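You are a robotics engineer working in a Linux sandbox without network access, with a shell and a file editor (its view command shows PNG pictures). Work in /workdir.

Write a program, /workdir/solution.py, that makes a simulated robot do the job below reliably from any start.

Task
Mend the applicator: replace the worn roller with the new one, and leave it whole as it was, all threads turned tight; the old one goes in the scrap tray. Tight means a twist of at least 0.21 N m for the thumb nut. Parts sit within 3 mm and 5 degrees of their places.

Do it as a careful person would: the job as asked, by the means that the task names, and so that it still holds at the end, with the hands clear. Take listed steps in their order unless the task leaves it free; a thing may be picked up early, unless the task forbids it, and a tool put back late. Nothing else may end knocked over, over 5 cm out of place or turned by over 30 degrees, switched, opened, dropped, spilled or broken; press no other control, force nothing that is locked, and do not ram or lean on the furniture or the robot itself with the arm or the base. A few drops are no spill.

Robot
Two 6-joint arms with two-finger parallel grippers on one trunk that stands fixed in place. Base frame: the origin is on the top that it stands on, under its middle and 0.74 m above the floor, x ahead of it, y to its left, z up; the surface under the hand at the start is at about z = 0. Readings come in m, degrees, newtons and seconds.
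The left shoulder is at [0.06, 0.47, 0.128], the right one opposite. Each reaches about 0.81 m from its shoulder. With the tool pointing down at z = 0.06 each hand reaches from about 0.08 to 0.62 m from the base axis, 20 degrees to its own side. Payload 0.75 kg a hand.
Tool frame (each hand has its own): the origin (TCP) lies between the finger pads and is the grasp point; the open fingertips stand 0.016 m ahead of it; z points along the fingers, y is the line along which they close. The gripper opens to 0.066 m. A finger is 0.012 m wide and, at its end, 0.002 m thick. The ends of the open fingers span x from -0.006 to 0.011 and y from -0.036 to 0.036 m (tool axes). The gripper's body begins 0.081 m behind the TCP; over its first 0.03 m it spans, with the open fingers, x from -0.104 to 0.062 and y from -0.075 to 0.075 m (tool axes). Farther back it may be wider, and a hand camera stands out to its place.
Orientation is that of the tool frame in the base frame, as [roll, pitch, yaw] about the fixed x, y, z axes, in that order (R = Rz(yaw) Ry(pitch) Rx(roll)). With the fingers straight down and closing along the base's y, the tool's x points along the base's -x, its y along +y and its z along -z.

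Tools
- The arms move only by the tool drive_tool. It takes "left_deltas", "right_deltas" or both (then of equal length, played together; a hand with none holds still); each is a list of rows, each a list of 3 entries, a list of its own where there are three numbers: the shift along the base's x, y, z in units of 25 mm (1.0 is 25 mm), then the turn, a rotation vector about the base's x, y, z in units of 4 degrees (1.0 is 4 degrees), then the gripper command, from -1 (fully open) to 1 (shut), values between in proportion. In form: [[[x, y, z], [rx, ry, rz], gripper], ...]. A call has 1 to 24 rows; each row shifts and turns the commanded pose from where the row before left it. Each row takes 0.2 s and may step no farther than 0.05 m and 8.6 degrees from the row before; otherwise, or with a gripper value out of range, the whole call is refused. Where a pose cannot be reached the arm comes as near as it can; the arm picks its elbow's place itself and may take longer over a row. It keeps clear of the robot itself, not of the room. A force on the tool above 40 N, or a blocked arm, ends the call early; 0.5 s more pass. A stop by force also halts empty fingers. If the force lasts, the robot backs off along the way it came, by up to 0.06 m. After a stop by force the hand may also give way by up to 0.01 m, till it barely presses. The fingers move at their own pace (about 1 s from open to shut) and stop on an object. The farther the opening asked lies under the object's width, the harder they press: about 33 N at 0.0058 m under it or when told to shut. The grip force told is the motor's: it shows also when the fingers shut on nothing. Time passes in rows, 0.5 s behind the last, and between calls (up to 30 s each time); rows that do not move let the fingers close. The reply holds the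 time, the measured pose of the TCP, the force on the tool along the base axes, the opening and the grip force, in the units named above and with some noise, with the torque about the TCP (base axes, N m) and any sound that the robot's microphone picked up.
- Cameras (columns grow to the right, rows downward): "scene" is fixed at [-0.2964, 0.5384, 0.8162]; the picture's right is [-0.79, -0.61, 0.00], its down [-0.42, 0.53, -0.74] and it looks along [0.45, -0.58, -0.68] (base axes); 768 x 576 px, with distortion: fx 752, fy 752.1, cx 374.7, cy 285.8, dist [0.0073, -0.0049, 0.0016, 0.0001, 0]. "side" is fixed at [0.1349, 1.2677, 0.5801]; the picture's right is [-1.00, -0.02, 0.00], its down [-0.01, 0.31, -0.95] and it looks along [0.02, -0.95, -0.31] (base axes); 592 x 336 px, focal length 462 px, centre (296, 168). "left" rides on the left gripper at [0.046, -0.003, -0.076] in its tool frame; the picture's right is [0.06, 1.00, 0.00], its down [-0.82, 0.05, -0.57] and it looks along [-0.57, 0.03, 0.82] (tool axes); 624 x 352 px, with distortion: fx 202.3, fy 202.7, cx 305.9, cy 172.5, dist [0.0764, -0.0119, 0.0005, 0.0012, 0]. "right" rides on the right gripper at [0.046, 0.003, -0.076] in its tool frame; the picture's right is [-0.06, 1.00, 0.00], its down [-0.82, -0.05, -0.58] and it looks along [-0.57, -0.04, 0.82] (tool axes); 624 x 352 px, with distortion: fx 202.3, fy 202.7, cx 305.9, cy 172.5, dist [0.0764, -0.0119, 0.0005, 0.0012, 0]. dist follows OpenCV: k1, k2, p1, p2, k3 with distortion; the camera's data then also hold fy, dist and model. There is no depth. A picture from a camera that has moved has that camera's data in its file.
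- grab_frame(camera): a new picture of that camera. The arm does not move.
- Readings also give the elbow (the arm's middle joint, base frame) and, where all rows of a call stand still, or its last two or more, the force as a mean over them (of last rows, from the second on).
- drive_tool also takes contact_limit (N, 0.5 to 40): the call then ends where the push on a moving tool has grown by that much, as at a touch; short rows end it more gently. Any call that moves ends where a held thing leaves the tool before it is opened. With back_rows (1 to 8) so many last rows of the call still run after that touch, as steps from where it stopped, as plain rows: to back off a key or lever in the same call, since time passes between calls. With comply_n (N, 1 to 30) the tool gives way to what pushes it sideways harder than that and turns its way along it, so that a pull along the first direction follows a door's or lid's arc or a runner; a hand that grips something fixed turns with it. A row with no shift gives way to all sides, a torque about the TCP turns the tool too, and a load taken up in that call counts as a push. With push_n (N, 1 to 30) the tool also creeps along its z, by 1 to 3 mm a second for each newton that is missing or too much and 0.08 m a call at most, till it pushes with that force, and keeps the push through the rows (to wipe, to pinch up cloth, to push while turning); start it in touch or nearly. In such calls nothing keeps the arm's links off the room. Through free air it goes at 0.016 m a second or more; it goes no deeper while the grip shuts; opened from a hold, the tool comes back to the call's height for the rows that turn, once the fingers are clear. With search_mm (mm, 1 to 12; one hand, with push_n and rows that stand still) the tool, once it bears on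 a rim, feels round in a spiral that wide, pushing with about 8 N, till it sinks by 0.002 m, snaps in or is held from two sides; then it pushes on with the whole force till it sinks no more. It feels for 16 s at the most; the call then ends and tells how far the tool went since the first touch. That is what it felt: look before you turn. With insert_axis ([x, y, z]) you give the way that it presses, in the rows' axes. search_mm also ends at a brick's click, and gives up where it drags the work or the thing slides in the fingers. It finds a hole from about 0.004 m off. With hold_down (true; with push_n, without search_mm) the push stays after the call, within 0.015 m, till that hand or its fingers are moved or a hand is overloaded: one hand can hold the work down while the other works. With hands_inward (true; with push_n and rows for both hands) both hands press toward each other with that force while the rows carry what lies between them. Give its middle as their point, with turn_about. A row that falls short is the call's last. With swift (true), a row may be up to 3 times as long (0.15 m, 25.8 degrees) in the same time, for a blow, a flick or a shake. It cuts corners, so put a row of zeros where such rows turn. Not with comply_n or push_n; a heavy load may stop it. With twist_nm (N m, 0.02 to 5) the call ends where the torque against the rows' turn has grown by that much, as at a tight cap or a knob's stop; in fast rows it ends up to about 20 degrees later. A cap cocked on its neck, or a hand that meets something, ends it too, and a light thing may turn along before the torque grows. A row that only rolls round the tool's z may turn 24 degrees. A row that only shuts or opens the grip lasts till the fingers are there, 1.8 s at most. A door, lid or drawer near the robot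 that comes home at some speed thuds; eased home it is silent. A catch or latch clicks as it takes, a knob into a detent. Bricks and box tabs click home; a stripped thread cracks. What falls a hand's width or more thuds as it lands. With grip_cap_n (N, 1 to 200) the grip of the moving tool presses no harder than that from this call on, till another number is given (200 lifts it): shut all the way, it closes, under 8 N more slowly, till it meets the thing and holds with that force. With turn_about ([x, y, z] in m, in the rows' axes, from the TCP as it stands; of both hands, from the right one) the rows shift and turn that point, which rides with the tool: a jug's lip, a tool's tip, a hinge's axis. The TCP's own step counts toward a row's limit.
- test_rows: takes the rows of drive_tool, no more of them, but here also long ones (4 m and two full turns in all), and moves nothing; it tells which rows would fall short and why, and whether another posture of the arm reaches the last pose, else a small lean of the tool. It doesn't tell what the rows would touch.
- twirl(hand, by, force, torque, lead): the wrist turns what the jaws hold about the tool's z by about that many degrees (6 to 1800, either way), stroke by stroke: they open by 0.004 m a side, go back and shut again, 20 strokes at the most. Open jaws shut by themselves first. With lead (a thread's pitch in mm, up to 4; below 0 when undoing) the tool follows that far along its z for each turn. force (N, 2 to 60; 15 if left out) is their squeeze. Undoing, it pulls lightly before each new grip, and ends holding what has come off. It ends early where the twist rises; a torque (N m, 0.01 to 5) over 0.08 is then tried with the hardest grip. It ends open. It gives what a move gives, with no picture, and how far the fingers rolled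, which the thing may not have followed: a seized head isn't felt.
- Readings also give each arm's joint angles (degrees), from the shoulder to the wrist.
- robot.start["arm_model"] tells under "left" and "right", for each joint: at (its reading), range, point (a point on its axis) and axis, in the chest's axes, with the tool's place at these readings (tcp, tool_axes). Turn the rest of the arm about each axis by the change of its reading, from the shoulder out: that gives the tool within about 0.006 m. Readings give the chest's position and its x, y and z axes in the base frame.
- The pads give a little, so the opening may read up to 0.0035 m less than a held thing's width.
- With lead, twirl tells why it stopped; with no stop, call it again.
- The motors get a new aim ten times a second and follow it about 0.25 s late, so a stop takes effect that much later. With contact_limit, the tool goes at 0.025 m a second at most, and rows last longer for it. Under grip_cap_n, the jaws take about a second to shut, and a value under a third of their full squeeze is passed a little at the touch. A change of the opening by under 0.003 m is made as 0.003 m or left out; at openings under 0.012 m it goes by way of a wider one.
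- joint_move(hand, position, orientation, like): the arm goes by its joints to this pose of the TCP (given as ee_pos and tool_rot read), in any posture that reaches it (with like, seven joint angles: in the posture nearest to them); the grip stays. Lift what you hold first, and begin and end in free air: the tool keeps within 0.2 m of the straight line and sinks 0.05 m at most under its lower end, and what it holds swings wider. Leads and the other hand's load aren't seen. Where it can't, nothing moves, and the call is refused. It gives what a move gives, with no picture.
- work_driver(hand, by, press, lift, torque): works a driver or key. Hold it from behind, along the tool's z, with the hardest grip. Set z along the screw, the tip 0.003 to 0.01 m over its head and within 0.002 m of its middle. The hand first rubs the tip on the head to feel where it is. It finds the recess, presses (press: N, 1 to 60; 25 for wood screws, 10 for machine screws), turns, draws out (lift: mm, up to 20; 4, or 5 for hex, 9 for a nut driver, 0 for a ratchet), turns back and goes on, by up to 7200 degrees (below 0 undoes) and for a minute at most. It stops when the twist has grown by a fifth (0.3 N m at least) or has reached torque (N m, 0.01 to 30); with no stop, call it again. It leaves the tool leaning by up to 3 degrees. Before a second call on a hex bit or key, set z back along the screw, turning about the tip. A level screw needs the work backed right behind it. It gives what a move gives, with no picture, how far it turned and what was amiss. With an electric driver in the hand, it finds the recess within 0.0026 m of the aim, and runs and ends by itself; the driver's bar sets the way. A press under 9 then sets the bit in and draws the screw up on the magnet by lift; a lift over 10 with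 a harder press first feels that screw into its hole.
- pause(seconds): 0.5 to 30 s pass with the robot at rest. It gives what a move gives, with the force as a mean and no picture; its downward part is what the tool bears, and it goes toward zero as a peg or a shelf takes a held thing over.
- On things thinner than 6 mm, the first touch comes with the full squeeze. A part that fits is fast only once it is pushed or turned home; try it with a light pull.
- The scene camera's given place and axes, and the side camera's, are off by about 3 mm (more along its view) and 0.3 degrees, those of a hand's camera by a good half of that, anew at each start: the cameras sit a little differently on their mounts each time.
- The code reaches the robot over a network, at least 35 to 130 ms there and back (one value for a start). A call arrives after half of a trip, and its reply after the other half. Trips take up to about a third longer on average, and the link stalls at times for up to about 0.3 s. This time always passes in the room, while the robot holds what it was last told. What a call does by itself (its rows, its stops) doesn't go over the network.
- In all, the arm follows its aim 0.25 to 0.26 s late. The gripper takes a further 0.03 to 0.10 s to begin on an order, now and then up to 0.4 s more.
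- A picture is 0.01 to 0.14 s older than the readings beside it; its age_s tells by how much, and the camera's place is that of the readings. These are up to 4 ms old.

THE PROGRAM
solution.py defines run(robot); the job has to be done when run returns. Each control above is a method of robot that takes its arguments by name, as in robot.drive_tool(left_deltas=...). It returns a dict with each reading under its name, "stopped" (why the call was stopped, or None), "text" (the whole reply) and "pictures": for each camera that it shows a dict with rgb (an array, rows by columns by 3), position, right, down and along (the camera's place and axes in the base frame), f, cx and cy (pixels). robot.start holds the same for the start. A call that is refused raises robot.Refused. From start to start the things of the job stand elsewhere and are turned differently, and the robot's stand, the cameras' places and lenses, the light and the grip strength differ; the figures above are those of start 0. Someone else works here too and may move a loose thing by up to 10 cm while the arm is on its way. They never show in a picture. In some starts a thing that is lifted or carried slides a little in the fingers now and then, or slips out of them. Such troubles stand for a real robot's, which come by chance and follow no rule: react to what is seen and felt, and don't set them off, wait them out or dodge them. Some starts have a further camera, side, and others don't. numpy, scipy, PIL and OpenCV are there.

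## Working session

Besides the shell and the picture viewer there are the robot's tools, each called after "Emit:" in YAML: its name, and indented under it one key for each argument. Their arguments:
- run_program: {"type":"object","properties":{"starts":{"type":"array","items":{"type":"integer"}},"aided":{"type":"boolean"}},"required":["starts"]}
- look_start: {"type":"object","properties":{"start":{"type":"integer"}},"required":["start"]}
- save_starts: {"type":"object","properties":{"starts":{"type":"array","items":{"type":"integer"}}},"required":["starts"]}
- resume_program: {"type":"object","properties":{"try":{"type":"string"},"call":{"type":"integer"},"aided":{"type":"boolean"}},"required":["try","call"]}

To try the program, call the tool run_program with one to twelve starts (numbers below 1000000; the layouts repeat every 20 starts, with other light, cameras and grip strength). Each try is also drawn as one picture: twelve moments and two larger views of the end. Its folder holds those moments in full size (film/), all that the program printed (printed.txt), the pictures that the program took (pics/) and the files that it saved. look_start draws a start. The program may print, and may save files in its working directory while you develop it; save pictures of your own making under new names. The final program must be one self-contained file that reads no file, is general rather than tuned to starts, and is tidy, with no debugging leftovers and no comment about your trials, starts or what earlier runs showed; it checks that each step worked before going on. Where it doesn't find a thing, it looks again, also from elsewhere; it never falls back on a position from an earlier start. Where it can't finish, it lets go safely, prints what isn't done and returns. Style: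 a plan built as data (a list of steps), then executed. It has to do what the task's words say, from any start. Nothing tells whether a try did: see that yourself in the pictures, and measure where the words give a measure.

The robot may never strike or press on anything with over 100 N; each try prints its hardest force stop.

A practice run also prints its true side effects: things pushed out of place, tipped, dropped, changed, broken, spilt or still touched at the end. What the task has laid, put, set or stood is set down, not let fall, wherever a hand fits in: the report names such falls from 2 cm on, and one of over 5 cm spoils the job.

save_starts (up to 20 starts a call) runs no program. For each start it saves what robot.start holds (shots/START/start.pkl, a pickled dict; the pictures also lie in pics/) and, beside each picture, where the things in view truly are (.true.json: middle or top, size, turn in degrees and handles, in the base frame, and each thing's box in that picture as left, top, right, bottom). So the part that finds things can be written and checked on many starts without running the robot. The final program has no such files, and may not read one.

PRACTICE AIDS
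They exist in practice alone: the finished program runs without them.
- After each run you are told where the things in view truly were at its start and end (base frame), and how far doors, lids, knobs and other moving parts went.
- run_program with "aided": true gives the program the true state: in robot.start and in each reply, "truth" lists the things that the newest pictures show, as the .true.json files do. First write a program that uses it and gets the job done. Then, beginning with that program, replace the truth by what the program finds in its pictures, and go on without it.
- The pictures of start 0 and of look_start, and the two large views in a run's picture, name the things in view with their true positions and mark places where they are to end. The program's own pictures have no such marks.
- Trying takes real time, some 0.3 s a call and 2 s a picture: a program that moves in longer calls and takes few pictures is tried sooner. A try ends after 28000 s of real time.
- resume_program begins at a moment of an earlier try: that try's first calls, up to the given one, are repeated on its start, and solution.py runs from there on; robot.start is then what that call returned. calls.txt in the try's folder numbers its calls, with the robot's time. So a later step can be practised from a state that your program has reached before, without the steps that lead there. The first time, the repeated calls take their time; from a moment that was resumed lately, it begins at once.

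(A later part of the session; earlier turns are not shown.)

```bash
cd /workdir && cat dev.py && cat fake.py && cat lg.sh sh.py ed.py build.py
```

```text
"""dev only: runs lib's plan with logging, truth comparison and checkpoints."""
import pickle, sys, time, traceback, numpy as np
import lib, harness
from lib import *
np.set_printoptions(suppress=True,linewidth=220,precision=1)
R=None; JOB=None; VERB=1
def mm(x):
    x=np.asarray(x,float); return (x*1e3).round(1) if len(x)<6 else (x/MM_DEGREES).round(2)
OUT=[None]; CLOCK=[0]
def say(*a,loud=False):
    CLOCK[0]=R.last.get('clock',CLOCK[0]); line=f"[{R.n} {CLOCK[0]:.0f}] "+' '.join(str(x) for x in a)
    if OUT[0] is None: OUT[0]=open('log.txt','w')
    print(line,file=OUT[0],flush=True)
    if loud: print(line[:130],flush=True)
lib.print=lambda *a:say(*[str(x).replace('Trouble in the step to','T:') for x in a],loud=True)
def bname(b): return getattr(b,'name',None) or ('frame' if b.solids is FRAME else 'trunk' if b.solids is TRUNK else 'base')
def case(kind,view,part,others,**k):
    with open('cases.pkl','ab') as f: pickle.dump(dict(n=R.n,pic=R.picn,kind=kind,name=part.name,state=part.state,pose=None if part.pose is None else part.pose.copy(),camera=view.camera.copy(),unsteady=view.unsteady,
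        hidden=cv2.imencode('.png',(view.clear<1).astype(np.uint8))[1],others=[(bname(b),b.pose.copy()) for b in others],**k),f)
NAMES={'first nut':'thumb nut','second nut':'thumb nut','new roller':'roller','sound roller':'roller'}
SHIFT=[np.zeros(3)]
def truth(part):
    t=R.truth
    if not t: return ''
    t=t['things'] if isinstance(t,dict) else t
    c=[x for x in t if 'centre' in x and x['name']==NAMES.get(part.name,part.name)]
    if not c or part.pose is None: return ''
    mid=carry(part.pose,(0,0,part.kind.size[2]/2))-SHIFT[0]
    x=min(c,key=lambda x:np.linalg.norm(mid-x['centre']))
    return f"| bel-true {mm(mid-x['centre'])} tilt {tilt_of(part.pose):.1f}/{x['tilt']}"+(f" yaw {yaw_of(part.pose):.2f}/{x['yaw']}" if not part.kind.round else f" yaw {x['yaw']}")
def wrap_(cls,name,after=None,before=None):
    f=getattr(cls,name)
    if hasattr(f,'orig'): return
    def g(self,*a,**k):
        b=before(self,*a,**k) if before else None
        r=f(self,*a,**k)
        if after: after(self,r,b,*a,**k)
        return r
    g.orig=f; setattr(cls,name,g)
LAST={}
def hs(h): return f"{h.side[0]} tool {mm(h.tool[:3,3])} yaw {yaw_of(h.tool):.0f} lean {180-tilt_of(h.tool):.1f} q6 {h.angles[5]:.0f} lag {mm(gap(h.command,h.reading)[:3])} w {h.width} F {h.force} T {h.twist}"
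def patch():
    wrap_(View,'fit',lambda s,r,b,*a,**k:LAST.update(fit=r))
    wrap_(View,'agreement',lambda s,r,b,*a,**k:LAST.update(ag=r))
    fs=lambda:f"{LAST['fit'].edges} {LAST['fit'].share:.2f}"
    wrap_(Hand,'sight',lambda s,r,b,*a:say('  sight',s.side[0],r,fs(),'jump',mm(gap(s.tool,b))),lambda s,*a:s.tool)
    wrap_(Hand,'see_load',lambda s,r,b,*a:say('  load',r,fs(),f"ag {LAST['ag']:.2f}",'foot',mm(s.held[:3,3]),'axis',(s.held[:2,2]*57.3).round(1),'d',mm(gap(s.held,b)),truth(s.load)),lambda s,v,o:case('load',v,s.load,o,tool=s.tool) or s.held)
    wrap_(Bench,'confirm',lambda s,r,b,v,p:say('  confirm',p.name,r,fs(),f"ag {LAST['ag']:.2f}",'at',mm(p.pose[:3,3]),'d',mm(gap(p.pose,b)),truth(p)),lambda s,v,p:case('confirm',v,p,s.bodies(p)) or p.pose)
    wrap_(Bench,'hunt',lambda s,r,b,v,p:say('  hunt',p.name,r,*((p.state,mm(p.pose[:3,3]),truth(p)) if r else ())),lambda s,v,p:case('hunt',v,p,s.bodies(p),seat=p.seat))
    wrap_(Bench,'is_bare',lambda s,r,b,v,k,p:say('  bare',r,mm(p[:3,3]),round(yaw_of(p))))
    def found(s,r,b,v):
        if r and R.truth:
            t=R.truth['things'] if isinstance(R.truth,dict) else R.truth
            x=[x for x in t if x['name']=='side plate']
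            if x: SHIFT[0]=np.r_[s.frame.pose[:2,3]-x[0]['centre'][:2],0]
        say('  applicator',r,*((mm(s.frame.pose[:3,3]),round(yaw_of(s.frame.pose),2),'shift',mm(SHIFT[0])) if r else ()))
    wrap_(Bench,'find_applicator',found)
    wrap_(Hand,'creep',lambda s,r,b,g,**k:say('  creep',r,R.n-b,'miss',mm(s.miss(g)),hs(s)),lambda s,*a,**k:R.n)
    wrap_(Hand,'align',lambda s,r,b,g,*a,**k:R.n>b and VERB>0 and say('  align',R.n-b,'miss',mm(s.miss(g))),lambda s,*a,**k:R.n)
    wrap_(Hand,'take',lambda s,r,b,p:say('  take',p.name,'foot',mm(s.held[:3,3]),'axis',(s.held[:2,2]*57.3).round(1),hs(s)))
    wrap_(Mover,'travel',lambda s,r,b,h,g:say(' travel','miss',mm(gap(g,h.tool)),hs(h)))
    wrap_(Job,'turn_nut',lambda s,r,b,h,n,*a,**k:say('  turn',f"nut z {n.pose[2,3]*1e3:.1f}",hs(h),'STOP' if h.stopped else ''))
    wrap_(Job,'comes_off',lambda s,r,b,h:say('  pull',r,R.n-b,hs(h)),lambda s,h:R.n)
    def nip(s,r,b,h,n):
        say('  nip',r,[R.log[i].get(h.side+'_wrist_torque')[2] for i in range(b,R.n+1)],hs(h))
    wrap_(Job,'nip_up',nip,lambda s,*a:R.n)
    wrap_(Mover,'recover',None,lambda s:say(' recover'))
    def drove(s,r,b,steps,**k):
        if VERB>1: say('    drive',len(steps),mm(np.sum(steps,0)),k or '',hs(s))
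    wrap_(Hand,'drive',drove)
class Proxy(harness.Proxy):
    def save(s,e):
        s.__dict__.setdefault('log',{})[s.n]={k:v for k,v in e[2].items() if k!='pictures'} if isinstance(e[2],dict) else {}
        if isinstance(e[2],dict):
            x=[l for l in e[2]['text'].split('\n') if 'sound' in l.lower() or 'heard' in l.lower()]
            if s.n and (x or (e[2].get('stopped') and 'torque grew' not in e[2]['stopped'])): say("!!",e[2].get('stopped'),x,loud=True)
            if e[2].get('pictures'): s.__dict__['picn']=s.n
        if s.f:
            pickle.dump((s.n,)+e,s.f); s.f.flush()
def checkpoint(job,i):
    job.robot=None
    for h in job.hands: h.robot=None
    pickle.dump((job,i,R.n,SHIFT[0]),open(f'ck{i}.pkl','wb'))
    job.robot=R
    for h in job.hands: h.robot=R
def restore(path):
    job,i,n,SHIFT[0]=pickle.load(open(path,'rb')); R.n=n; job.robot=R
    for h in job.hands: h.robot=R
    kinds={'first nut':NUT,'second nut':NUT,'side plate':PLATE,'worn roller':WORN_ROLLER,'sound roller':ROLLER,'new roller':ROLLER,'scrap tray':TRAY}
    for p in job.bench.parts.values(): p.kind=kinds[p.name]; p.solids=p.kind.solids
    if job.bench.frame: job.bench.frame.solids=FRAME
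    return job,i
def run(robot,ck=None,last=99,verb=1,save=True,hook=None):
    global R,JOB,VERB
    VERB=verb; R=Proxy(robot); patch(); t0=time.process_time()
    job,first=restore(ck) if ck else (Job(R),0); JOB=job
    try:
        for i,step in list(enumerate(PLAN))[first:last+1]:
            if save: checkpoint(job,i)
            say(f'=== {i} {step.what} (cpu {time.process_time()-t0:.0f})')
            if hook: hook(job,i)
            if not job.attempt(step):
                say('GAVE UP',loud=True); job.withdraw(); return False
        if save: checkpoint(job,i+1)
        say(f'DONE cpu {time.process_time()-t0:.0f}',loud=True); return True
    except Exception:
        say(traceback.format_exc()); traceback.print_exc(limit=-2,file=sys.stdout); return False
def log(run):
    return {e[0]:e[1:] for e in harness.load(run)}
"""dev only: crude stand-in robot (no physics) for logic tests."""
import pickle, json, glob, sys, os, numpy as np, cv2
from lib import *
import lib
T_=TINT_MEAN.astype(float); tot=3.15*np.exp(T_[:,0]); S=tot-.15; G=(S+2*T_[:,2]*tot)/3; RB=S-G
COL=np.c_[(RB+T_[:,1]*tot)/2,G,(RB-T_[:,1]*tot)/2]*[170,160,130]
class Refused(Exception): pass
class Fake:
    Refused=Refused
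    def __init__(s,n,drop=None):
        s.s0=pickle.load(open(f'/workdir/shots/{n}/start.pkl','rb')); s.t=0; s.drop=drop
        T=[x for f in glob.glob(f'/workdir/shots/{n}/pics/*.true.json') for x in json.load(open(f))['things'] if 'centre' in x]
        get=lambda name:[x for x in T if x['name']==name and (name!='roller' or x['centre'][2]<.04)]
        W=pose((*get('side plate')[0]['centre'][:2],0)); s.frame=Body(FRAME,W)
        tr=get('scrap tray'); tr=upright((*tr[0]['centre'][:2],0),tr[0]['yaw']+90) if tr else pose((.2,.215,0))
        s.parts=[Part('side plate',PLATE,W@pose((0,0,PLATE_SEAT))),Part('thumb nut',NUT,W@pose((0,-STUD_Y,NUT_SEAT))),Part('thumb nut',NUT,W@pose((0,STUD_Y,NUT_SEAT))),
          Part('worn roller',WORN_ROLLER,W@pose((0,-PIN_Y,ROLLER_SEAT))),Part('roller',ROLLER,W@pose((0,PIN_Y,ROLLER_SEAT))),Part('roller',ROLLER,pose((*get('roller')[0]['centre'][:2],0))),Part('scrap tray',TRAY,tr)]
        for p in s.parts: p.turns=-15. if p.kind is NUT else None
        s.fixed=[Body(TRUNK,pose())]+[Body(ARM_BASE,pose((.06,y,0))) for y in(.47,-.47)]+[Body([block('brown',0,.2,(0,.2),(-.6,.6))],pose((.41,0,0)))]
        s.h={}
        for side in('left','right'):
            h=s.h[side]=type('H',(),{})(); h.chain=Chain(s.s0,side); h.w=.066; h.load=None; h.T=0; h.F=0
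            h.read=h.cmd=pose(s.s0[side+'_ee_pos'],Rotation.from_euler('xyz',s.s0[side+'_tool_rot'],degrees=True).as_matrix())
            h.mount=inverse(h.read)@stated_pose(s.s0['pictures'][side]); h.off=np.random.default_rng(n).normal(size=6)*[1,.5,.5,1.5,1.5,1.5]
        s.start=dict(s.s0,**s.reply(('left','right')))
    def true(s,h): return h.chain.place(h.chain.solve(h.read)+h.off)[0]
    def render(s,cam):
        pic=dict(s.s0['pictures'][cam]); L=Lens(pic); h=s.h.get(cam)
        C=s.true(h)@h.mount if h else stated_pose(pic)
        px=np.mgrid[0:L.size[0],0:L.size[1]].transpose(2,1,0).reshape(-1,2)
        key='rays'+cam
        if key not in s.__dict__: s.__dict__[key]=L.rays(px)
        rays=s.__dict__[key]@C[:3,:3].T
        d,t,o=cast([s.frame]+s.parts+s.fixed,C[:3,3],rays); sp=C[:3,3]+rays*d[:,None]
        t[(o<0)&((sp[:,0]<-.15)|(d>3))]=TINT_NUMBER['dark']
        im=COL[t].reshape(L.size[1],L.size[0],3).astype(np.float32)
        if h:
            h.width=h.w
            for side in(-1,1): cv2.fillPoly(im,[np.rint(16*L.project(carry(inverse(h.mount),Hand.finger(h,side,np.arange(0,6,.125))))).astype(np.int32)],COL[TINT_NUMBER['dark']].tolist(),shift=4)
        pic['rgb']=np.clip(cv2.GaussianBlur(im,(0,0),.7)+np.random.normal(0,1.5,im.shape),0,255).astype(np.uint8); return pic
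    def reply(s,cams=(),stopped=None):
        r=dict(stopped=stopped,text='',clock=round(s.t,1),pictures={c:s.render(c) for c in cams})
        if len(cams)==2: r['pictures']['scene']=s.s0['pictures']['scene']
        r['truth']=[dict(name=p.name,centre=carry(p.pose,(0,0,p.kind.size[2]/2)),yaw=round(yaw_of(p.pose),1),tilt=round(tilt_of(p.pose),1)) for p in s.parts]
        for k,h in s.h.items():
            q=np.insert(h.chain.solve(h.read),2,0)
            r.update({k+'_ee_pos':h.read[:3,3],k+'_tool_rot':Rotation.from_matrix(h.read[:3,:3]).as_euler('xyz',degrees=True),k+'_joint angles':q,k+'_width':round(h.w,4),k+'_force':[0,0,round(h.F,1)],k+'_wrist_torque':[0,0,round(h.T,2)]})
        return r
    def grab_frame(s,camera): return s.reply((camera,))
    def joint_move(s,hand,position,orientation,like):
        h=s.h[hand]; h.read=h.cmd=pose(position,Rotation.from_euler('xyz',orientation,degrees=True).as_matrix()); s.t+=3; return s.reply()
    def drive_tool(s,left_deltas=None,right_deltas=None,twist_nm=None,push_n=None):
        side='left' if left_deltas else 'right'; h=s.h[side]; rows=left_deltas or right_deltas; s.t+=.6; stopped=None
        assert 0<len(rows)<=24
        for sh,tu,g in rows:
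            st=np.r_[np.array(sh)*.025,np.array(tu)*4]; s.t+=.2; roll=abs(unit(st[3:])@h.cmd[:3,2])>.999
            assert np.linalg.norm(st[:3])<=.05 and np.linalg.norm(st[3:])<=(24 if roll else 8.6) and abs(g)<=1,st
            want=(1-g)*.033; T=s.true(h)
            if h.load and want>h.w: h.load=None; s.t+=.5
            if not h.load:
                h.w=want
                for p in s.parts[:-1]:
                    c=carry(inverse(T)@p.pose,(0,0,p.kind.hold))
                    if want<p.kind.size[0] and np.linalg.norm(c)<.012:
                        h.load=p; h.w=p.kind.size[0]-.002; s.t+=.8
                        if p.turns is None: p.pose=pose(-c[1]*T[:3,1])@p.pose
                        h.held=inverse(T)@p.pose
            q0=h.chain.solve(h.read); h.cmd=h.read=shifted(h.cmd,st); h.F=h.T=0; q=h.chain.solve(h.read); p=h.load
            if abs(q[5]-q0[5])>60 or abs(q[5])>175.5 or q[2]<5: print('!! FAKE joint trouble',q0.round(),q.round())
            if p and p.kind is NUT and p.turns is None and push_n and abs(p.pose[2,3]-STUD_TOP)<.003: p.turns=2180.; p.pose=pose((*s.frame.pose[:2,3]+(0,np.sign(p.pose[1,3]+.15)*STUD_Y),0))
            if p and p.turns is not None:
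                p.turns+=q0[5]-q[5]; p.pose=pose((*p.pose[:2,3],NUT_SEAT+max(p.turns,0)/360*THREAD_PITCH)); h.T=max(0,-p.turns*.022)*(q[5]>q0[5])
                dz=s.true(h)[2,3]-(p.pose[2,3]-h.held[2,3]*-1)
                dz=(s.true(h)@h.held)[2,3]-p.pose[2,3]
                if p.turns>2180.5: p.turns=None; h.held=inverse(s.true(h))@p.pose
                elif dz>.002: h.read=raised(h.read,.002-dz); h.F=-3600*(dz-.002)
                if twist_nm and h.T>twist_nm: stopped='the torque grew'; p.turns=-6; h.T=.13; break
            elif p:
                p.pose=s.true(h)@h.held
                fl=.004*lies_in(p,s.parts[-1])
                if p.pose[2,3]<fl and tilt_of(p.pose)<20: h.F=3600*(fl-p.pose[2,3]); h.read=raised(h.read,fl-p.pose[2,3]); p.pose=s.true(h)@h.held
                if s.drop and s.drop(s,h,p): h.load=None; h.w=0; stopped='the thing left the tool'; break
            pts=carry(s.true(h),gripper_points(h.w))
            for b in [s.frame]+s.parts+s.fixed:
                if b is not p and b.distance(pts).min()<-.003: print('!! FAKE touch',getattr(b,'name','fixed'),side,(s.true(h)[:3,3]*1e3).round(),round(b.distance(pts).min()*1e3))
        if push_n or stopped: h.cmd=h.read
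        return s.reply(stopped=stopped)
if __name__=='__main__':
    import dev
    d='/tmp/f'+sys.argv[1]; os.system(f'rm -rf {d}; mkdir {d}'); os.chdir(d)
    for n in sys.argv[1:]: dev.run(Fake(int(n)),save=False)
#!/bin/bash
# lg.sh run from to : log lines of those calls
awk -v a=$2 -v b=$3 '{n=substr($1,2)+0} n>=a && n<=b' /workdir/runs/$1/log.txt | sed -e 's/  */ /g' -e 's/\[ /[/g' -e 's/ \]/]/g' | cut -c1-${4:-200}
import sys,dev,numpy as np,re
L=dev.log('runs/'+sys.argv[1])
for n in range(int(sys.argv[2]),int(sys.argv[3])+1):
    name,kw,r=L[n]
    if isinstance(r,str): print(n,name,'REFUSED',r); continue
    side='left' if 'left_deltas' in kw or kw.get('hand')=='left' else 'right'
    if name=='grab_frame': print(n,'pic',kw['camera']); continue
    rows=kw.get(side+'_deltas',[])
    d=(np.sum([x[0] for x in rows],0)*25).round(1) if rows else ''; t=(np.sum([x[1] for x in rows],0)*4).round(1) if rows else ''
    ex=' | '.join(l for l in r['text'].split('\n') if not re.match(r'(left_|right_|chest|clock)',l))
    print(n,side[0],len(rows),d,t,{k:v for k,v in kw.items() if 'deltas' not in k} or '','->',(np.array(r[side+'_ee_pos'])*1e3).round(1),r[side+'_tool_rot'],'q',np.delete(r[side+'_joint angles'],2).round(0),'F',r[side+'_force'],'w',r[side+'_width'],ex[:int(sys.argv[4]) if len(sys.argv)>4 else 150])
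def sub(path, old, new, n=1):
    path='/workdir/src/'+path+'.py'; s=open(path).read()
    assert s.count(old)==n, (path, old, s.count(old))
    open(path,'w').write(s.replace(old,new))
def cut(path, start, end, new):
    path='/workdir/src/'+path+'.py'; s=open(path).read()
    assert s.count(start)==1, (start, s.count(start))
    a=s.index(start); b=s.index(end,a+1) if end else len(s)
    open(path,'w').write(s[:a]+new+s[b:])
import glob,sys
def build(out='/workdir/lib.py'):
    open(out,'w').write(''.join(open(f).read() for f in ORDER()).rstrip('\n')+'\n')
def ORDER():
    return ['/workdir/src/'+n+'.py' for n in open('/workdir/src/order.txt').read().split()]
if __name__=='__main__': build(*sys.argv[1:])
```

```bash
cd /workdir && cat runs/011_start0/printed.txt; ./lg.sh 011_start0 40 140 220
```

```text
[50 92] !! stopped in row 3 (right hand): the held thing left the tool; the commanded pose is now the measured one []
[50 94] T: unscrew the first thumb nut and lay it aside: the first nut slipped out of the fingers
[329 426] T: screw the first thumb nut on tight: the first nut is not where it was
[333 434] T: screw the first thumb nut on tight: no hand can get at the first nut
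[336 436] T: screw the first thumb nut on tight: no hand can get at the first nut
[339 439] T: screw the first thumb nut on tight: no hand can get at the first nut
[343 442] T: screw the first thumb nut on tight: no hand can get at the first nut
[346 445] T: screw the first thumb nut on tight: no hand can get at the first nut
[346 445] T: screw the first thumb nut on tight: no hand can get at the first nut
[346 445] T: screw the first thumb nut on tight: no hand can get at the first nut
[346 445] GAVE UP
[42 78] align 1 miss [0.7 -0.1 -0.1 0.8 -0.1 -0.7]
[44 83] turn nut z 96.0 r tool [182.6 -270.6 117.5] yaw -135 lean 0.7 q6 -165 lag [0.5 1.1 2.4] w 0.0295 F [-0.2 0.3 0.7] T 0.02 
[46 85] pull True 2 r tool [182.5 -273. 123.5] yaw -135 lean 0.9 q6 -166 lag [0.4 3.6 6.4] w 0.0292 F [0.8 0.7 -3.5] T 0.03
[46 85] take first nut foot [0.2 -0. 21.5] axis [-0.6 0.] r tool [182.5 -273. 123.5] yaw -135 lean 0.9 q6 -166 lag [0.4 3.6 6.4] w 0.0292 F [0.8 0.7 -3.5] T 0.03
[48 92] travel miss [-1. 1.2 -1.7 0. -0.3 0.4] r tool [369. -361.2 98.1] yaw -1 lean 0.3 q6 21 lag [-1. 1.3 -1.6] w 0.0281 F [0.3 0.4 2.6] T -0.05
[49 92] sight r False 45 1.00 jump [0. 0. 0. 0. 0. 0.]
[49 92] load True 57 0.93 ag 0.80 foot [-0.2 -0. 22.2] axis [1.5 0.] d [-0.4 -0. 0.7 0. -2.1 0.] | bel-true [-1.9 -3.5 0.9] tilt 1.8/0 yaw -165.0
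[49 92] bare True [368. -360. 0.] 135
[50 92] !! stopped in row 3 (right hand): the held thing left the tool; the commanded pose is now the measured one []
[50 94] T: unscrew the first thumb nut and lay it aside: the first nut slipped out of the fingers
[50 94] recover
[55 99] creep True 4 miss [-0.6 -0.2 0.4 0.2 -0.3 -0.2] r tool [369.4 -360.2 78.8] yaw -0 lean 2.1 q6 20 lag [1. 0.6 6.9] w 0.0158 F [0.9 -0.6 -3.4] T -0.05
[57 99] sight r True 84 0.77 jump [-1.1 3.7 0.3 0.3 0.3 0.1]
[57 99] hunt first nut True loose [353.9 -359.1 4.6] | bel-true [-3. -0.4 4.6] tilt 0.0/0 yaw -155.0
[57 99] === 2 unscrew the second thumb nut and lay it aside (cpu 7)
[58 105] travel miss [-2.5 1.5 1.8 1.9 0. -0.1] r tool [185.6 -42.2 141.7] yaw -90 lean 1.9 q6 165 lag [-2.6 1.5 2.] w 0.0529 F [-1.5 -5.2 -0.8] T -0.01
[59 105] sight r True 584 0.97 jump [-3.1 -0.6 -2.3 -0.2 -0.1 -0.1]
[61 105] sight r True 609 0.96 jump [0.2 -0.2 -0.4 0. -0. -0.1]
[61 105] confirm second nut True 85 0.99 ag 0.97 at [183. -40.1 89.] d [-0.2 0.7 1. -0. 0. 0.] | bel-true [0.1 0.7 1.] tilt 0.0/0 yaw -90.0
[64 109] creep True 3 miss [-0.5 1.1 0.4 0.8 0.2 0.3] r tool [183.7 -41.9 109.2] yaw -91 lean 0.8 q6 166 lag [-4.4 0.3 1.3] w 0.0529 F [0.5 1.9 1.9] T 0.0
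[65 109] sight r True 578 0.97 jump [-0.1 -0. 0.4 0. -0. 0.1]
[67 114] turn nut z 90.2 r tool [182.5 -41.8 109.2] yaw -122 lean 0.6 q6 -164 lag [-3.4 0.3 4.2] w 0.0295 F [0.2 1.2 -4.3] T -0.05 
[70 120] align 1 miss [0.5 0.2 -4.2 0.6 0.1 -0.1]
[72 124] turn nut z 91.3 r tool [183. -40.8 115.3] yaw -122 lean 0.6 q6 -164 lag [-3.2 1.3 -1.] w 0.0277 F [0.2 -5.2 -0.5] T -0.07 
[76 133] turn nut z 92.5 r tool [182.8 -40.4 112.] yaw -121 lean 0.9 q6 -165 lag [-3. 0.9 3.] w 0.0277 F [-1. -1.8 -1.4] T -0.06 
[79 139] align 1 miss [-0.2 -0.2 -1.9 0.8 -0. -0.2]
[81 144] turn nut z 93.6 r tool [183.1 -40.7 115.8] yaw -121 lean 0.9 q6 -165 lag [-2.3 2.2 1.4] w 0.0295 F [-2.2 -4. -0.9] T -0.02 
[85 148] pull False 4 r tool [183. -40.6 115.9] yaw -121 lean 1.5 q6 -166 lag [-2.3 2.1 1.4] w 0.0295 F [0.7 3.5 5.4] T 0.05
[89 157] turn nut z 94.8 r tool [183. -40.6 114.2] yaw -122 lean 1.0 q6 -164 lag [-2.2 2.1 4.] w 0.0292 F [-0.7 -2.5 -4.8] T -0.04 
[94 162] pull False 5 r tool [182.1 -41.8 117.7] yaw -121 lean 1.6 q6 -165 lag [-1.4 3.3 0.6] w 0.0274 F [0.1 -1.4 7.7] T -0.05
[98 171] turn nut z 95.9 r tool [184.1 -38.2 116.6] yaw -122 lean 0.5 q6 -165 lag [-3.3 -0.3 0.5] w 0.0277 F [0. -0.1 -0.1] T -0.05 
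[102 175] pull False 4 r tool [184.1 -38.2 116.7] yaw -121 lean 0.7 q6 -165 lag [-3.3 -0.3 0.4] w 0.0277 F [0.7 2.6 7.7] T 0.01
[105 180] align 1 miss [-0.5 -0.3 1.7 1.1 -0. 0.3]
[107 185] turn nut z 96.0 r tool [183.1 -39.9 121.6] yaw -122 lean 0.8 q6 -164 lag [-2.4 1.4 0.8] w 0.0295 F [-1.3 -5.7 -1.2] T -0.01 
[109 187] pull True 2 r tool [183. -40.1 128.] yaw -121 lean 1.2 q6 -165 lag [-2.4 1.6 4.4] w 0.0295 F [-0.6 -4.5 -1.8] T 0.02
[109 187] take second nut foot [0.3 0. 25.6] axis [-0.8 -0.] r tool [183. -40.1 128.] yaw -121 lean 1.2 q6 -165 lag [-2.4 1.6 4.4] w 0.0295 F [-0.6 -4.5 -1.8] T 0.02
[111 194] travel miss [-2.9 0.7 -6. -0.6 -0.1 -0.2] r tool [370.9 -348.7 106.6] yaw 43 lean 1.2 q6 -23 lag [-2.9 1. -5.9] w 0.0295 F [0. -0.6 1.2] T 0.03
[112 194] sight r True 83 0.61 jump [1.1 -0.9 -0.3 0.2 0.4 -0.5]
[112 194] load True 59 0.91 ag 0.96 foot [-0.3 -0.1 20.8] axis [0.5 0.] d [-0.6 -0.1 -4.8 0. -1.3 0.] | bel-true [-1.6 0.4 -0.5] tilt 1.8/1 yaw -142.0
[112 194] bare True [368. -348. 0.] 165
[119 201] creep True 6 miss [0.9 2.3 4.1 0.1 -0.3 0.1] r tool [367.1 -350.2 21.7] yaw 43 lean 0.8 q6 -21 lag [-2.9 -1.3 -5.5] w 0.0295 F [0.2 0.5 0.8] T -0.05
[121 203] creep False 2 miss [0.9 2.2 -6.7 0.3 -0.2 0.1] r tool [367.1 -350.1 20.5] yaw 43 lean 0.9 q6 -21 lag [-1.3 2.2 -10.3] w 0.0295 F [-9.8 -5.4 23.7] T 0.03
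[124 203] sight r False 31 0.65 jump [0. 0. 0. 0. 0. 0.]
[124 203] confirm second nut True 44 0.90 ag 0.90 at [366. -351. 2.4] d [-1.1 -0.8 2.4 -0. -0. -0.] | bel-true [-2.9 -1.3 1.4] tilt 0.0/10 yaw -145.0
[124 203] === 3 lift the side plate off and lay it aside (cpu 10)
[125 210] travel miss [-2.6 0.4 -4.7 -0.5 -0.6 -0.1] r tool [185.5 -156.1 133.7] yaw 90 lean 0.8 q6 -22 lag [-2.8 0.6 -4.6] w 0.0623 F [0.9 1. 2.1] T -0.03
[126 210] sight r True 543 0.97 jump [-0.5 -0.4 0.3 0.1 -0.1 0.2]
[126 210] confirm side plate True 279 1.00 ag 0.97 at [182.9 -155.7 78.1] d [0. -0. 0.1 -0. 0. 0.] | bel-true [0. -0. 0.1] tilt 0.0/0 yaw -0.12/-90.0
[130 214] creep True 3 miss [0.4 -0.2 -0. -0.3 -0.1 0.2] r tool [182.5 -155.5 95.] yaw 90 lean 0.3 q6 -20 lag [-3. 0.6 -5.] w 0.0623 F [-0.2 0.6 2.3] T -0.04
[131 214] sight r True 663 0.95 jump [0. -0. 0.1 0. 0.1 0.]
[131 214] confirm side plate True 352 0.99 ag 0.97 at [182.9 -155.8 78.2] d [0. -0. 0. 0. -0. 0.] | bel-true [0. -0.1 0.2] tilt 0.0/0 yaw -0.11/-90.0
[131 214] creep True 0 miss [0.4 -0.3 -0.1 -0.3 -0.1 0.2] r tool [182.5 -155.5 95.] yaw 90 lean 0.3 q6 -20 lag [-3. 0.6 -5.] w 0.0623 F [-0.2 0.6 2.3] T -0.04
[132 216] take side plate foot [0. -0. 15.8] axis [-0. 0.] r tool [182.9 -155.7 94.] yaw 90 lean 0.1 q6 -20 lag [-3.4 0.8 -4.] w 0.04 F [-0.6 -2.3 1.8] T 0.04
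[136 219] creep True 4 miss [0.8 0.7 0.8 1.1 -0.5 -0.3] r tool [182.2 -156.1 119.2] yaw 90 lean 1.1 q6 -21 lag [-0.7 3.2 9.1] w 0.04 F [-0.4 1.3 -6.2] T 0.0
[137 221] travel miss [-1.8 -0.8 -1.5 -0. -0.3 0.1] r tool [93.8 -155.2 92.4] yaw 90 lean 0.3 q6 -6 lag [-1.9 -0.7 -1.4] w 0.04 F [0.4 -0.8 0.] T -0.06
[138 221] sight r True 276 0.98 jump [-0.6 -0.1 -0.2 -0. 0.1 -0.1]
[138 221] load True 338 1.00 ag 0.97 foot [0.1 -0.1 16.2] axis [-2.3 0.1] d [0.1 -0.1 0.4 0.1 2.3 -0.] | bel-true [0.2 0.5 0.9] tilt 2.3/2 yaw -0.26/-90.0
[138 221] bare True [92. -156. -0.] 0
```

```bash
cd /workdir && cat runs/011_start7/printed.txt; cat runs/011_start8/printed.txt; ./lg.sh 011_start8 360 420 220; python3 sh.py 011_start8 390 400 200
```

```text
[356 435] T: screw the first thumb nut on tight: the fingers met something on their way to the first nut
[378 458] T: screw the first thumb nut on tight: the thread of the first nut does not take
[415 500] !! stopped in row 1 (right hand): the force on the tool passed its limit at 40 N (the readings are from after the stop);
[415 502] T: screw the first thumb nut on tight: the right hand was stopped in row 1 (right hand): the force on the tool passed it
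[474 598] T: screw the second thumb nut on tight: the second nut is not where it was
[547 716] DONE cpu 56
[396 584] !! stopped in row 12 (right hand): the force on the tool passed its limit at 40 N (the readings are from after the stop)
[396 587] T: screw the second thumb nut on tight: the right hand was stopped in row 12 (right hand): the force on the tool passed 
[426 628] DONE cpu 38
[361 526] creep True 2 miss [0.1 -1. -0.6 0.2 -0.1 -0.1] r tool [179.2 -31.8 120.1] yaw -121 lean 1.3 q6 -165 lag [-2.5 -1.5 1.4] w 0.0291 F [0.6 0.5 2.2] T 0.02
[362 526] sight r True 244 0.89 jump [-0.2 0. 0.3 0.1 -0. -0.1]
[362 526] load True 64 0.97 ag 0.98 foot [-1.4 0.2 20.4] axis [-1.6 -0.1] d [0.2 0.1 -0.1 -0.1 0.5 0.] | bel-true [-0.3 0.1 0.] tilt 0.3/1 yaw 49.0
[363 527] align 1 miss [0.4 -0.3 1. -0.1 0.2 0.1]
[364 527] sight r True 239 0.89 jump [-0.1 -0.1 0.1 -0. -0. 0.1]
[364 527] load True 68 0.99 ag 0.98 foot [-1.3 0.2 20.1] axis [-1.5 -0.1] d [0.2 -0. -0.3 -0. -0. 0.] | bel-true [-0.5 0.2 0.4] tilt 0.2/1 yaw 49.0
[371 533] creep False 7 miss [-0.7 -1.1 -1.7 -1.1 0.3 0.3] r tool [179.8 -32.4 117.8] yaw -122 lean 0.7 q6 -165 lag [-3.7 -5.9 -8.1] w 0.0276 F [2.2 5.6 12.8] T -0.18
[377 542] pull False 4 r tool [178.5 -32.3 115.6] yaw -91 lean 0.4 q6 164 lag [0. 0.1 -0.1] w 0.0276 F [3.4 11.2 11.4] T 0.05
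[380 548] align 1 miss [0.6 0.8 1. 1.6 -1.4 0.4]
[382 553] turn nut z 93.6 r tool [178.4 -33.5 112.9] yaw -92 lean 2.8 q6 165 lag [1.2 6.9 11.1] w 0.0288 F [-0.8 -3.8 0.1] T 0.01 
[386 563] turn nut z 92.5 r tool [178.7 -33.3 114.7] yaw -91 lean 2.3 q6 165 lag [0.9 6.7 7.9] w 0.0295 F [-1.1 -4.8 0.8] T 0.05 
[390 573] turn nut z 91.3 r tool [178.3 -33.2 110.8] yaw -92 lean 2.5 q6 165 lag [1.3 6.6 9.8] w 0.0276 F [0. -2.3 0.4] T 0.04 
[394 582] turn nut z 90.2 r tool [178.6 -33.6 110.9] yaw -91 lean 2.4 q6 164 lag [1. 7. 7.8] w 0.0288 F [-0.9 -3.7 -0.3] T 0.02 
[396 584] !! stopped in row 12 (right hand): the force on the tool passed its limit at 40 N (the readings are from after the stop); the commanded pose is now the measured one []
[396 587] T: screw the second thumb nut on tight: the right hand was stopped in row 12 (right hand): the force on the tool passed its limit at 40 N (the readings are from after the stop); the commanded pose is now the me
[396 587] recover
[400 590] creep True 4 miss [0.2 -0.4 0.1 0.8 -0.4 -0.] r tool [184.4 -38. 135.5] yaw 129 lean 2.0 q6 -57 lag [6.8 -0.9 10.5] w 0.0453 F [-0.7 0.4 -3.1] T -0.01
[401 594] travel miss [4.3 -1.6 1.1 1.6 -1. -0.2] r tool [174.6 -31.1 144.5] yaw -121 lean 1.9 q6 -165 lag [4.2 -1.7 0.9] w 0.0533 F [0.4 -0.1 1.2] T -0.01
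[402 594] sight r True 395 0.93 jump [0.4 -0.1 -0.6 0. -0.1 0.1]
[404 594] sight r True 332 0.92 jump [-0.1 0.1 -0.1 0. 0. -0.1]
[404 594] confirm second nut True 83 0.93 ag 0.97 at [179.4 -33.1 90.2] d [0.5 -0.4 0.1 0. -0. 0.] | bel-true [-0.1 -0.4 0.2] tilt 0.0/0 yaw -169.0
[408 600] creep True 4 miss [-0.4 0.2 -0.9 0.3 -0.4 -0.1] r tool [179.3 -32.8 111.6] yaw -121 lean 0.5 q6 -165 lag [6.2 -2.5 -4.6] w 0.0533 F [0.6 0.7 2.2] T 0.04
[409 600] sight r True 318 0.85 jump [-0.1 -0.2 -0.5 -0.1 -0. -0.]
[411 607] turn nut z 89.1 r tool [178.5 -32.6 109.3] yaw -91 lean 0.7 q6 164 lag [6.2 -2.5 -3.7] w 0.0295 F [-0.6 0.2 1.9] T 0.02 
[415 613] align 2 miss [-0.2 -0.1 0.7 0.1 -0.4 0.3]
[417 618] turn nut z 88.4 r tool [178.4 -33.2 109.2] yaw 39 lean 1.5 q6 36 lag [0. 0. 0.] w 0.0276 F [0.3 2.6 1.7] T -0.38 STOP
[420 620] nip True [-0.38, 0.1, 0.51, 0.47] r tool [178.3 -33.2 109.1] yaw 36 lean 1.9 q6 39 lag [0. 0.1 0.1] w 0.0276 F [1.5 2.2 0.2] T 0.47
390 r 14 [ 0.   0.  -0.4] [  -7.6   -8.6 -329.8] {'twist_nm': 0.12} -> [183.8 -42.3 109.9] [-177.9, 3.7, 88.2] q [ 73.  22.  82.   1.  80. 165.] F [0.0, -2.3, 0.4] w 0.0276 right joints allow a turn about the tool's z of: [10.0, -340.0]
391 r 1 [0. 0. 0.] [0. 0. 0.]  -> [183.9 -42.6 111. ] [-177.9, 3.9, 87.7] q [ 73.  22.  82.   1.  80. 166.] F [-2.0, -4.8, -0.2] w 0.0446 right joints allow a turn about the tool's z of: [10.0, -340.0]
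392 r 14 [ 0.   0.  -0.1] [  7.6   8.6 330.3]  -> [183.4 -42.5 111. ] [-179.1, 4.0, 57.5] q [  73.   22.   82.    2.   79. -165.] F [-2.1, -5.3, -0.5] w 0.0446 right joints allow a turn about the tool's z of: [340.0, -10.0]
393 r 1 [0. 0. 0.] [0. 0. 0.]  -> [183.4 -42.7 111.3] [-179.3, 4.1, 57.7] q [  73.   22.   82.    2.   80. -165.] F [-1.3, -4.9, 1.5] w 0.0291 right joints allow a turn about the tool's z of: [340.0, -10.0]
394 r 14 [ 0.   0.  -1.9] [  -7.6   -8.6 -329.8] {'twist_nm': 0.12} -> [184.1 -42.7 109.9] [-178.0, 3.6, 88.7] q [ 73.  22.  82.   1.  80. 164.] F [-0.9, -3.7, -0.3] w 0.0288 right joints allow a turn about the tool's z of: [10.0, -340.0]
395 r 1 [0. 0. 0.] [0. 0. 0.]  -> [184.2 -42.5 109.9] [-178.0, 3.6, 88.4] q [ 73.  22.  82.   1.  80. 165.] F [0.4, 2.0, 0.6] w 0.045 right joints allow a turn about the tool's z of: [10.0, -340.0]
396 r 14 [ 0.   0.  -0.2] [  7.6   8.6 329.6]  -> [189.2 -46.3 104. ] [176.4, -0.2, -51.4] q [ 72.  21.  84.   2.  77. -57.] F [0.8, -0.9, -0.8] w 0.0422 right joints allow a turn about the tool's z of: [230.0, -110.0] | stops so far: 1, the hardest at 40 N | stopped in row 12 (right hand): the force on the tool passed its limit at 40 N (the readings a
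397 r 1 [ 0.  0. 12.] [0. 0. 0.]  -> [184.6 -47.2 108.5] [175.5, -0.5, -51.1] q [ 73.  21.  84.   2.  79. -57.] F [-0.7, -0.6, -2.7] w 0.0453 right joints allow a turn about the tool's z of: [230.0, -110.0] | stops so far: 1, the hardest at 40 N
398 r 1 [ 3.7  0.8 12. ] [ 0.2 -0.1 -0.1]  -> [187.2 -45.6 119. ] [175.3, -0.5, -51.0] q [ 72.  22.  82.   2.  81. -57.] F [-1.2, -1.9, -2.3] w 0.0453 right joints allow a turn about the tool's z of: [230.0, -110.0] | stops so far: 1, the hardest at 40 N
399 r 1 [ 1.6 -0.4 12. ] [ 0.3 -0.2 -0.1]  -> [187.7 -45.3 128.9] [175.5, -0.5, -51.0] q [ 72.  21.  80.   2.  83. -57.] F [0.3, 1.2, -2.4] w 0.0453 right joints allow a turn about the tool's z of: [230.0, -110.0] | stops so far: 1, the hardest at 40 N
400 r 1 [ 1.2 -0.6  4.5] [ 0.2 -0.1 -0.1]  -> [189.  -45.6 134. ] [175.6, -0.5, -51.2] q [ 72.  21.  80.   2.  84. -57.] F [-0.7, 0.4, -3.1] w 0.0453 right joints allow a turn about the tool's z of: [230.0, -110.0] | stops so far: 1, the hardest at 40 N
```

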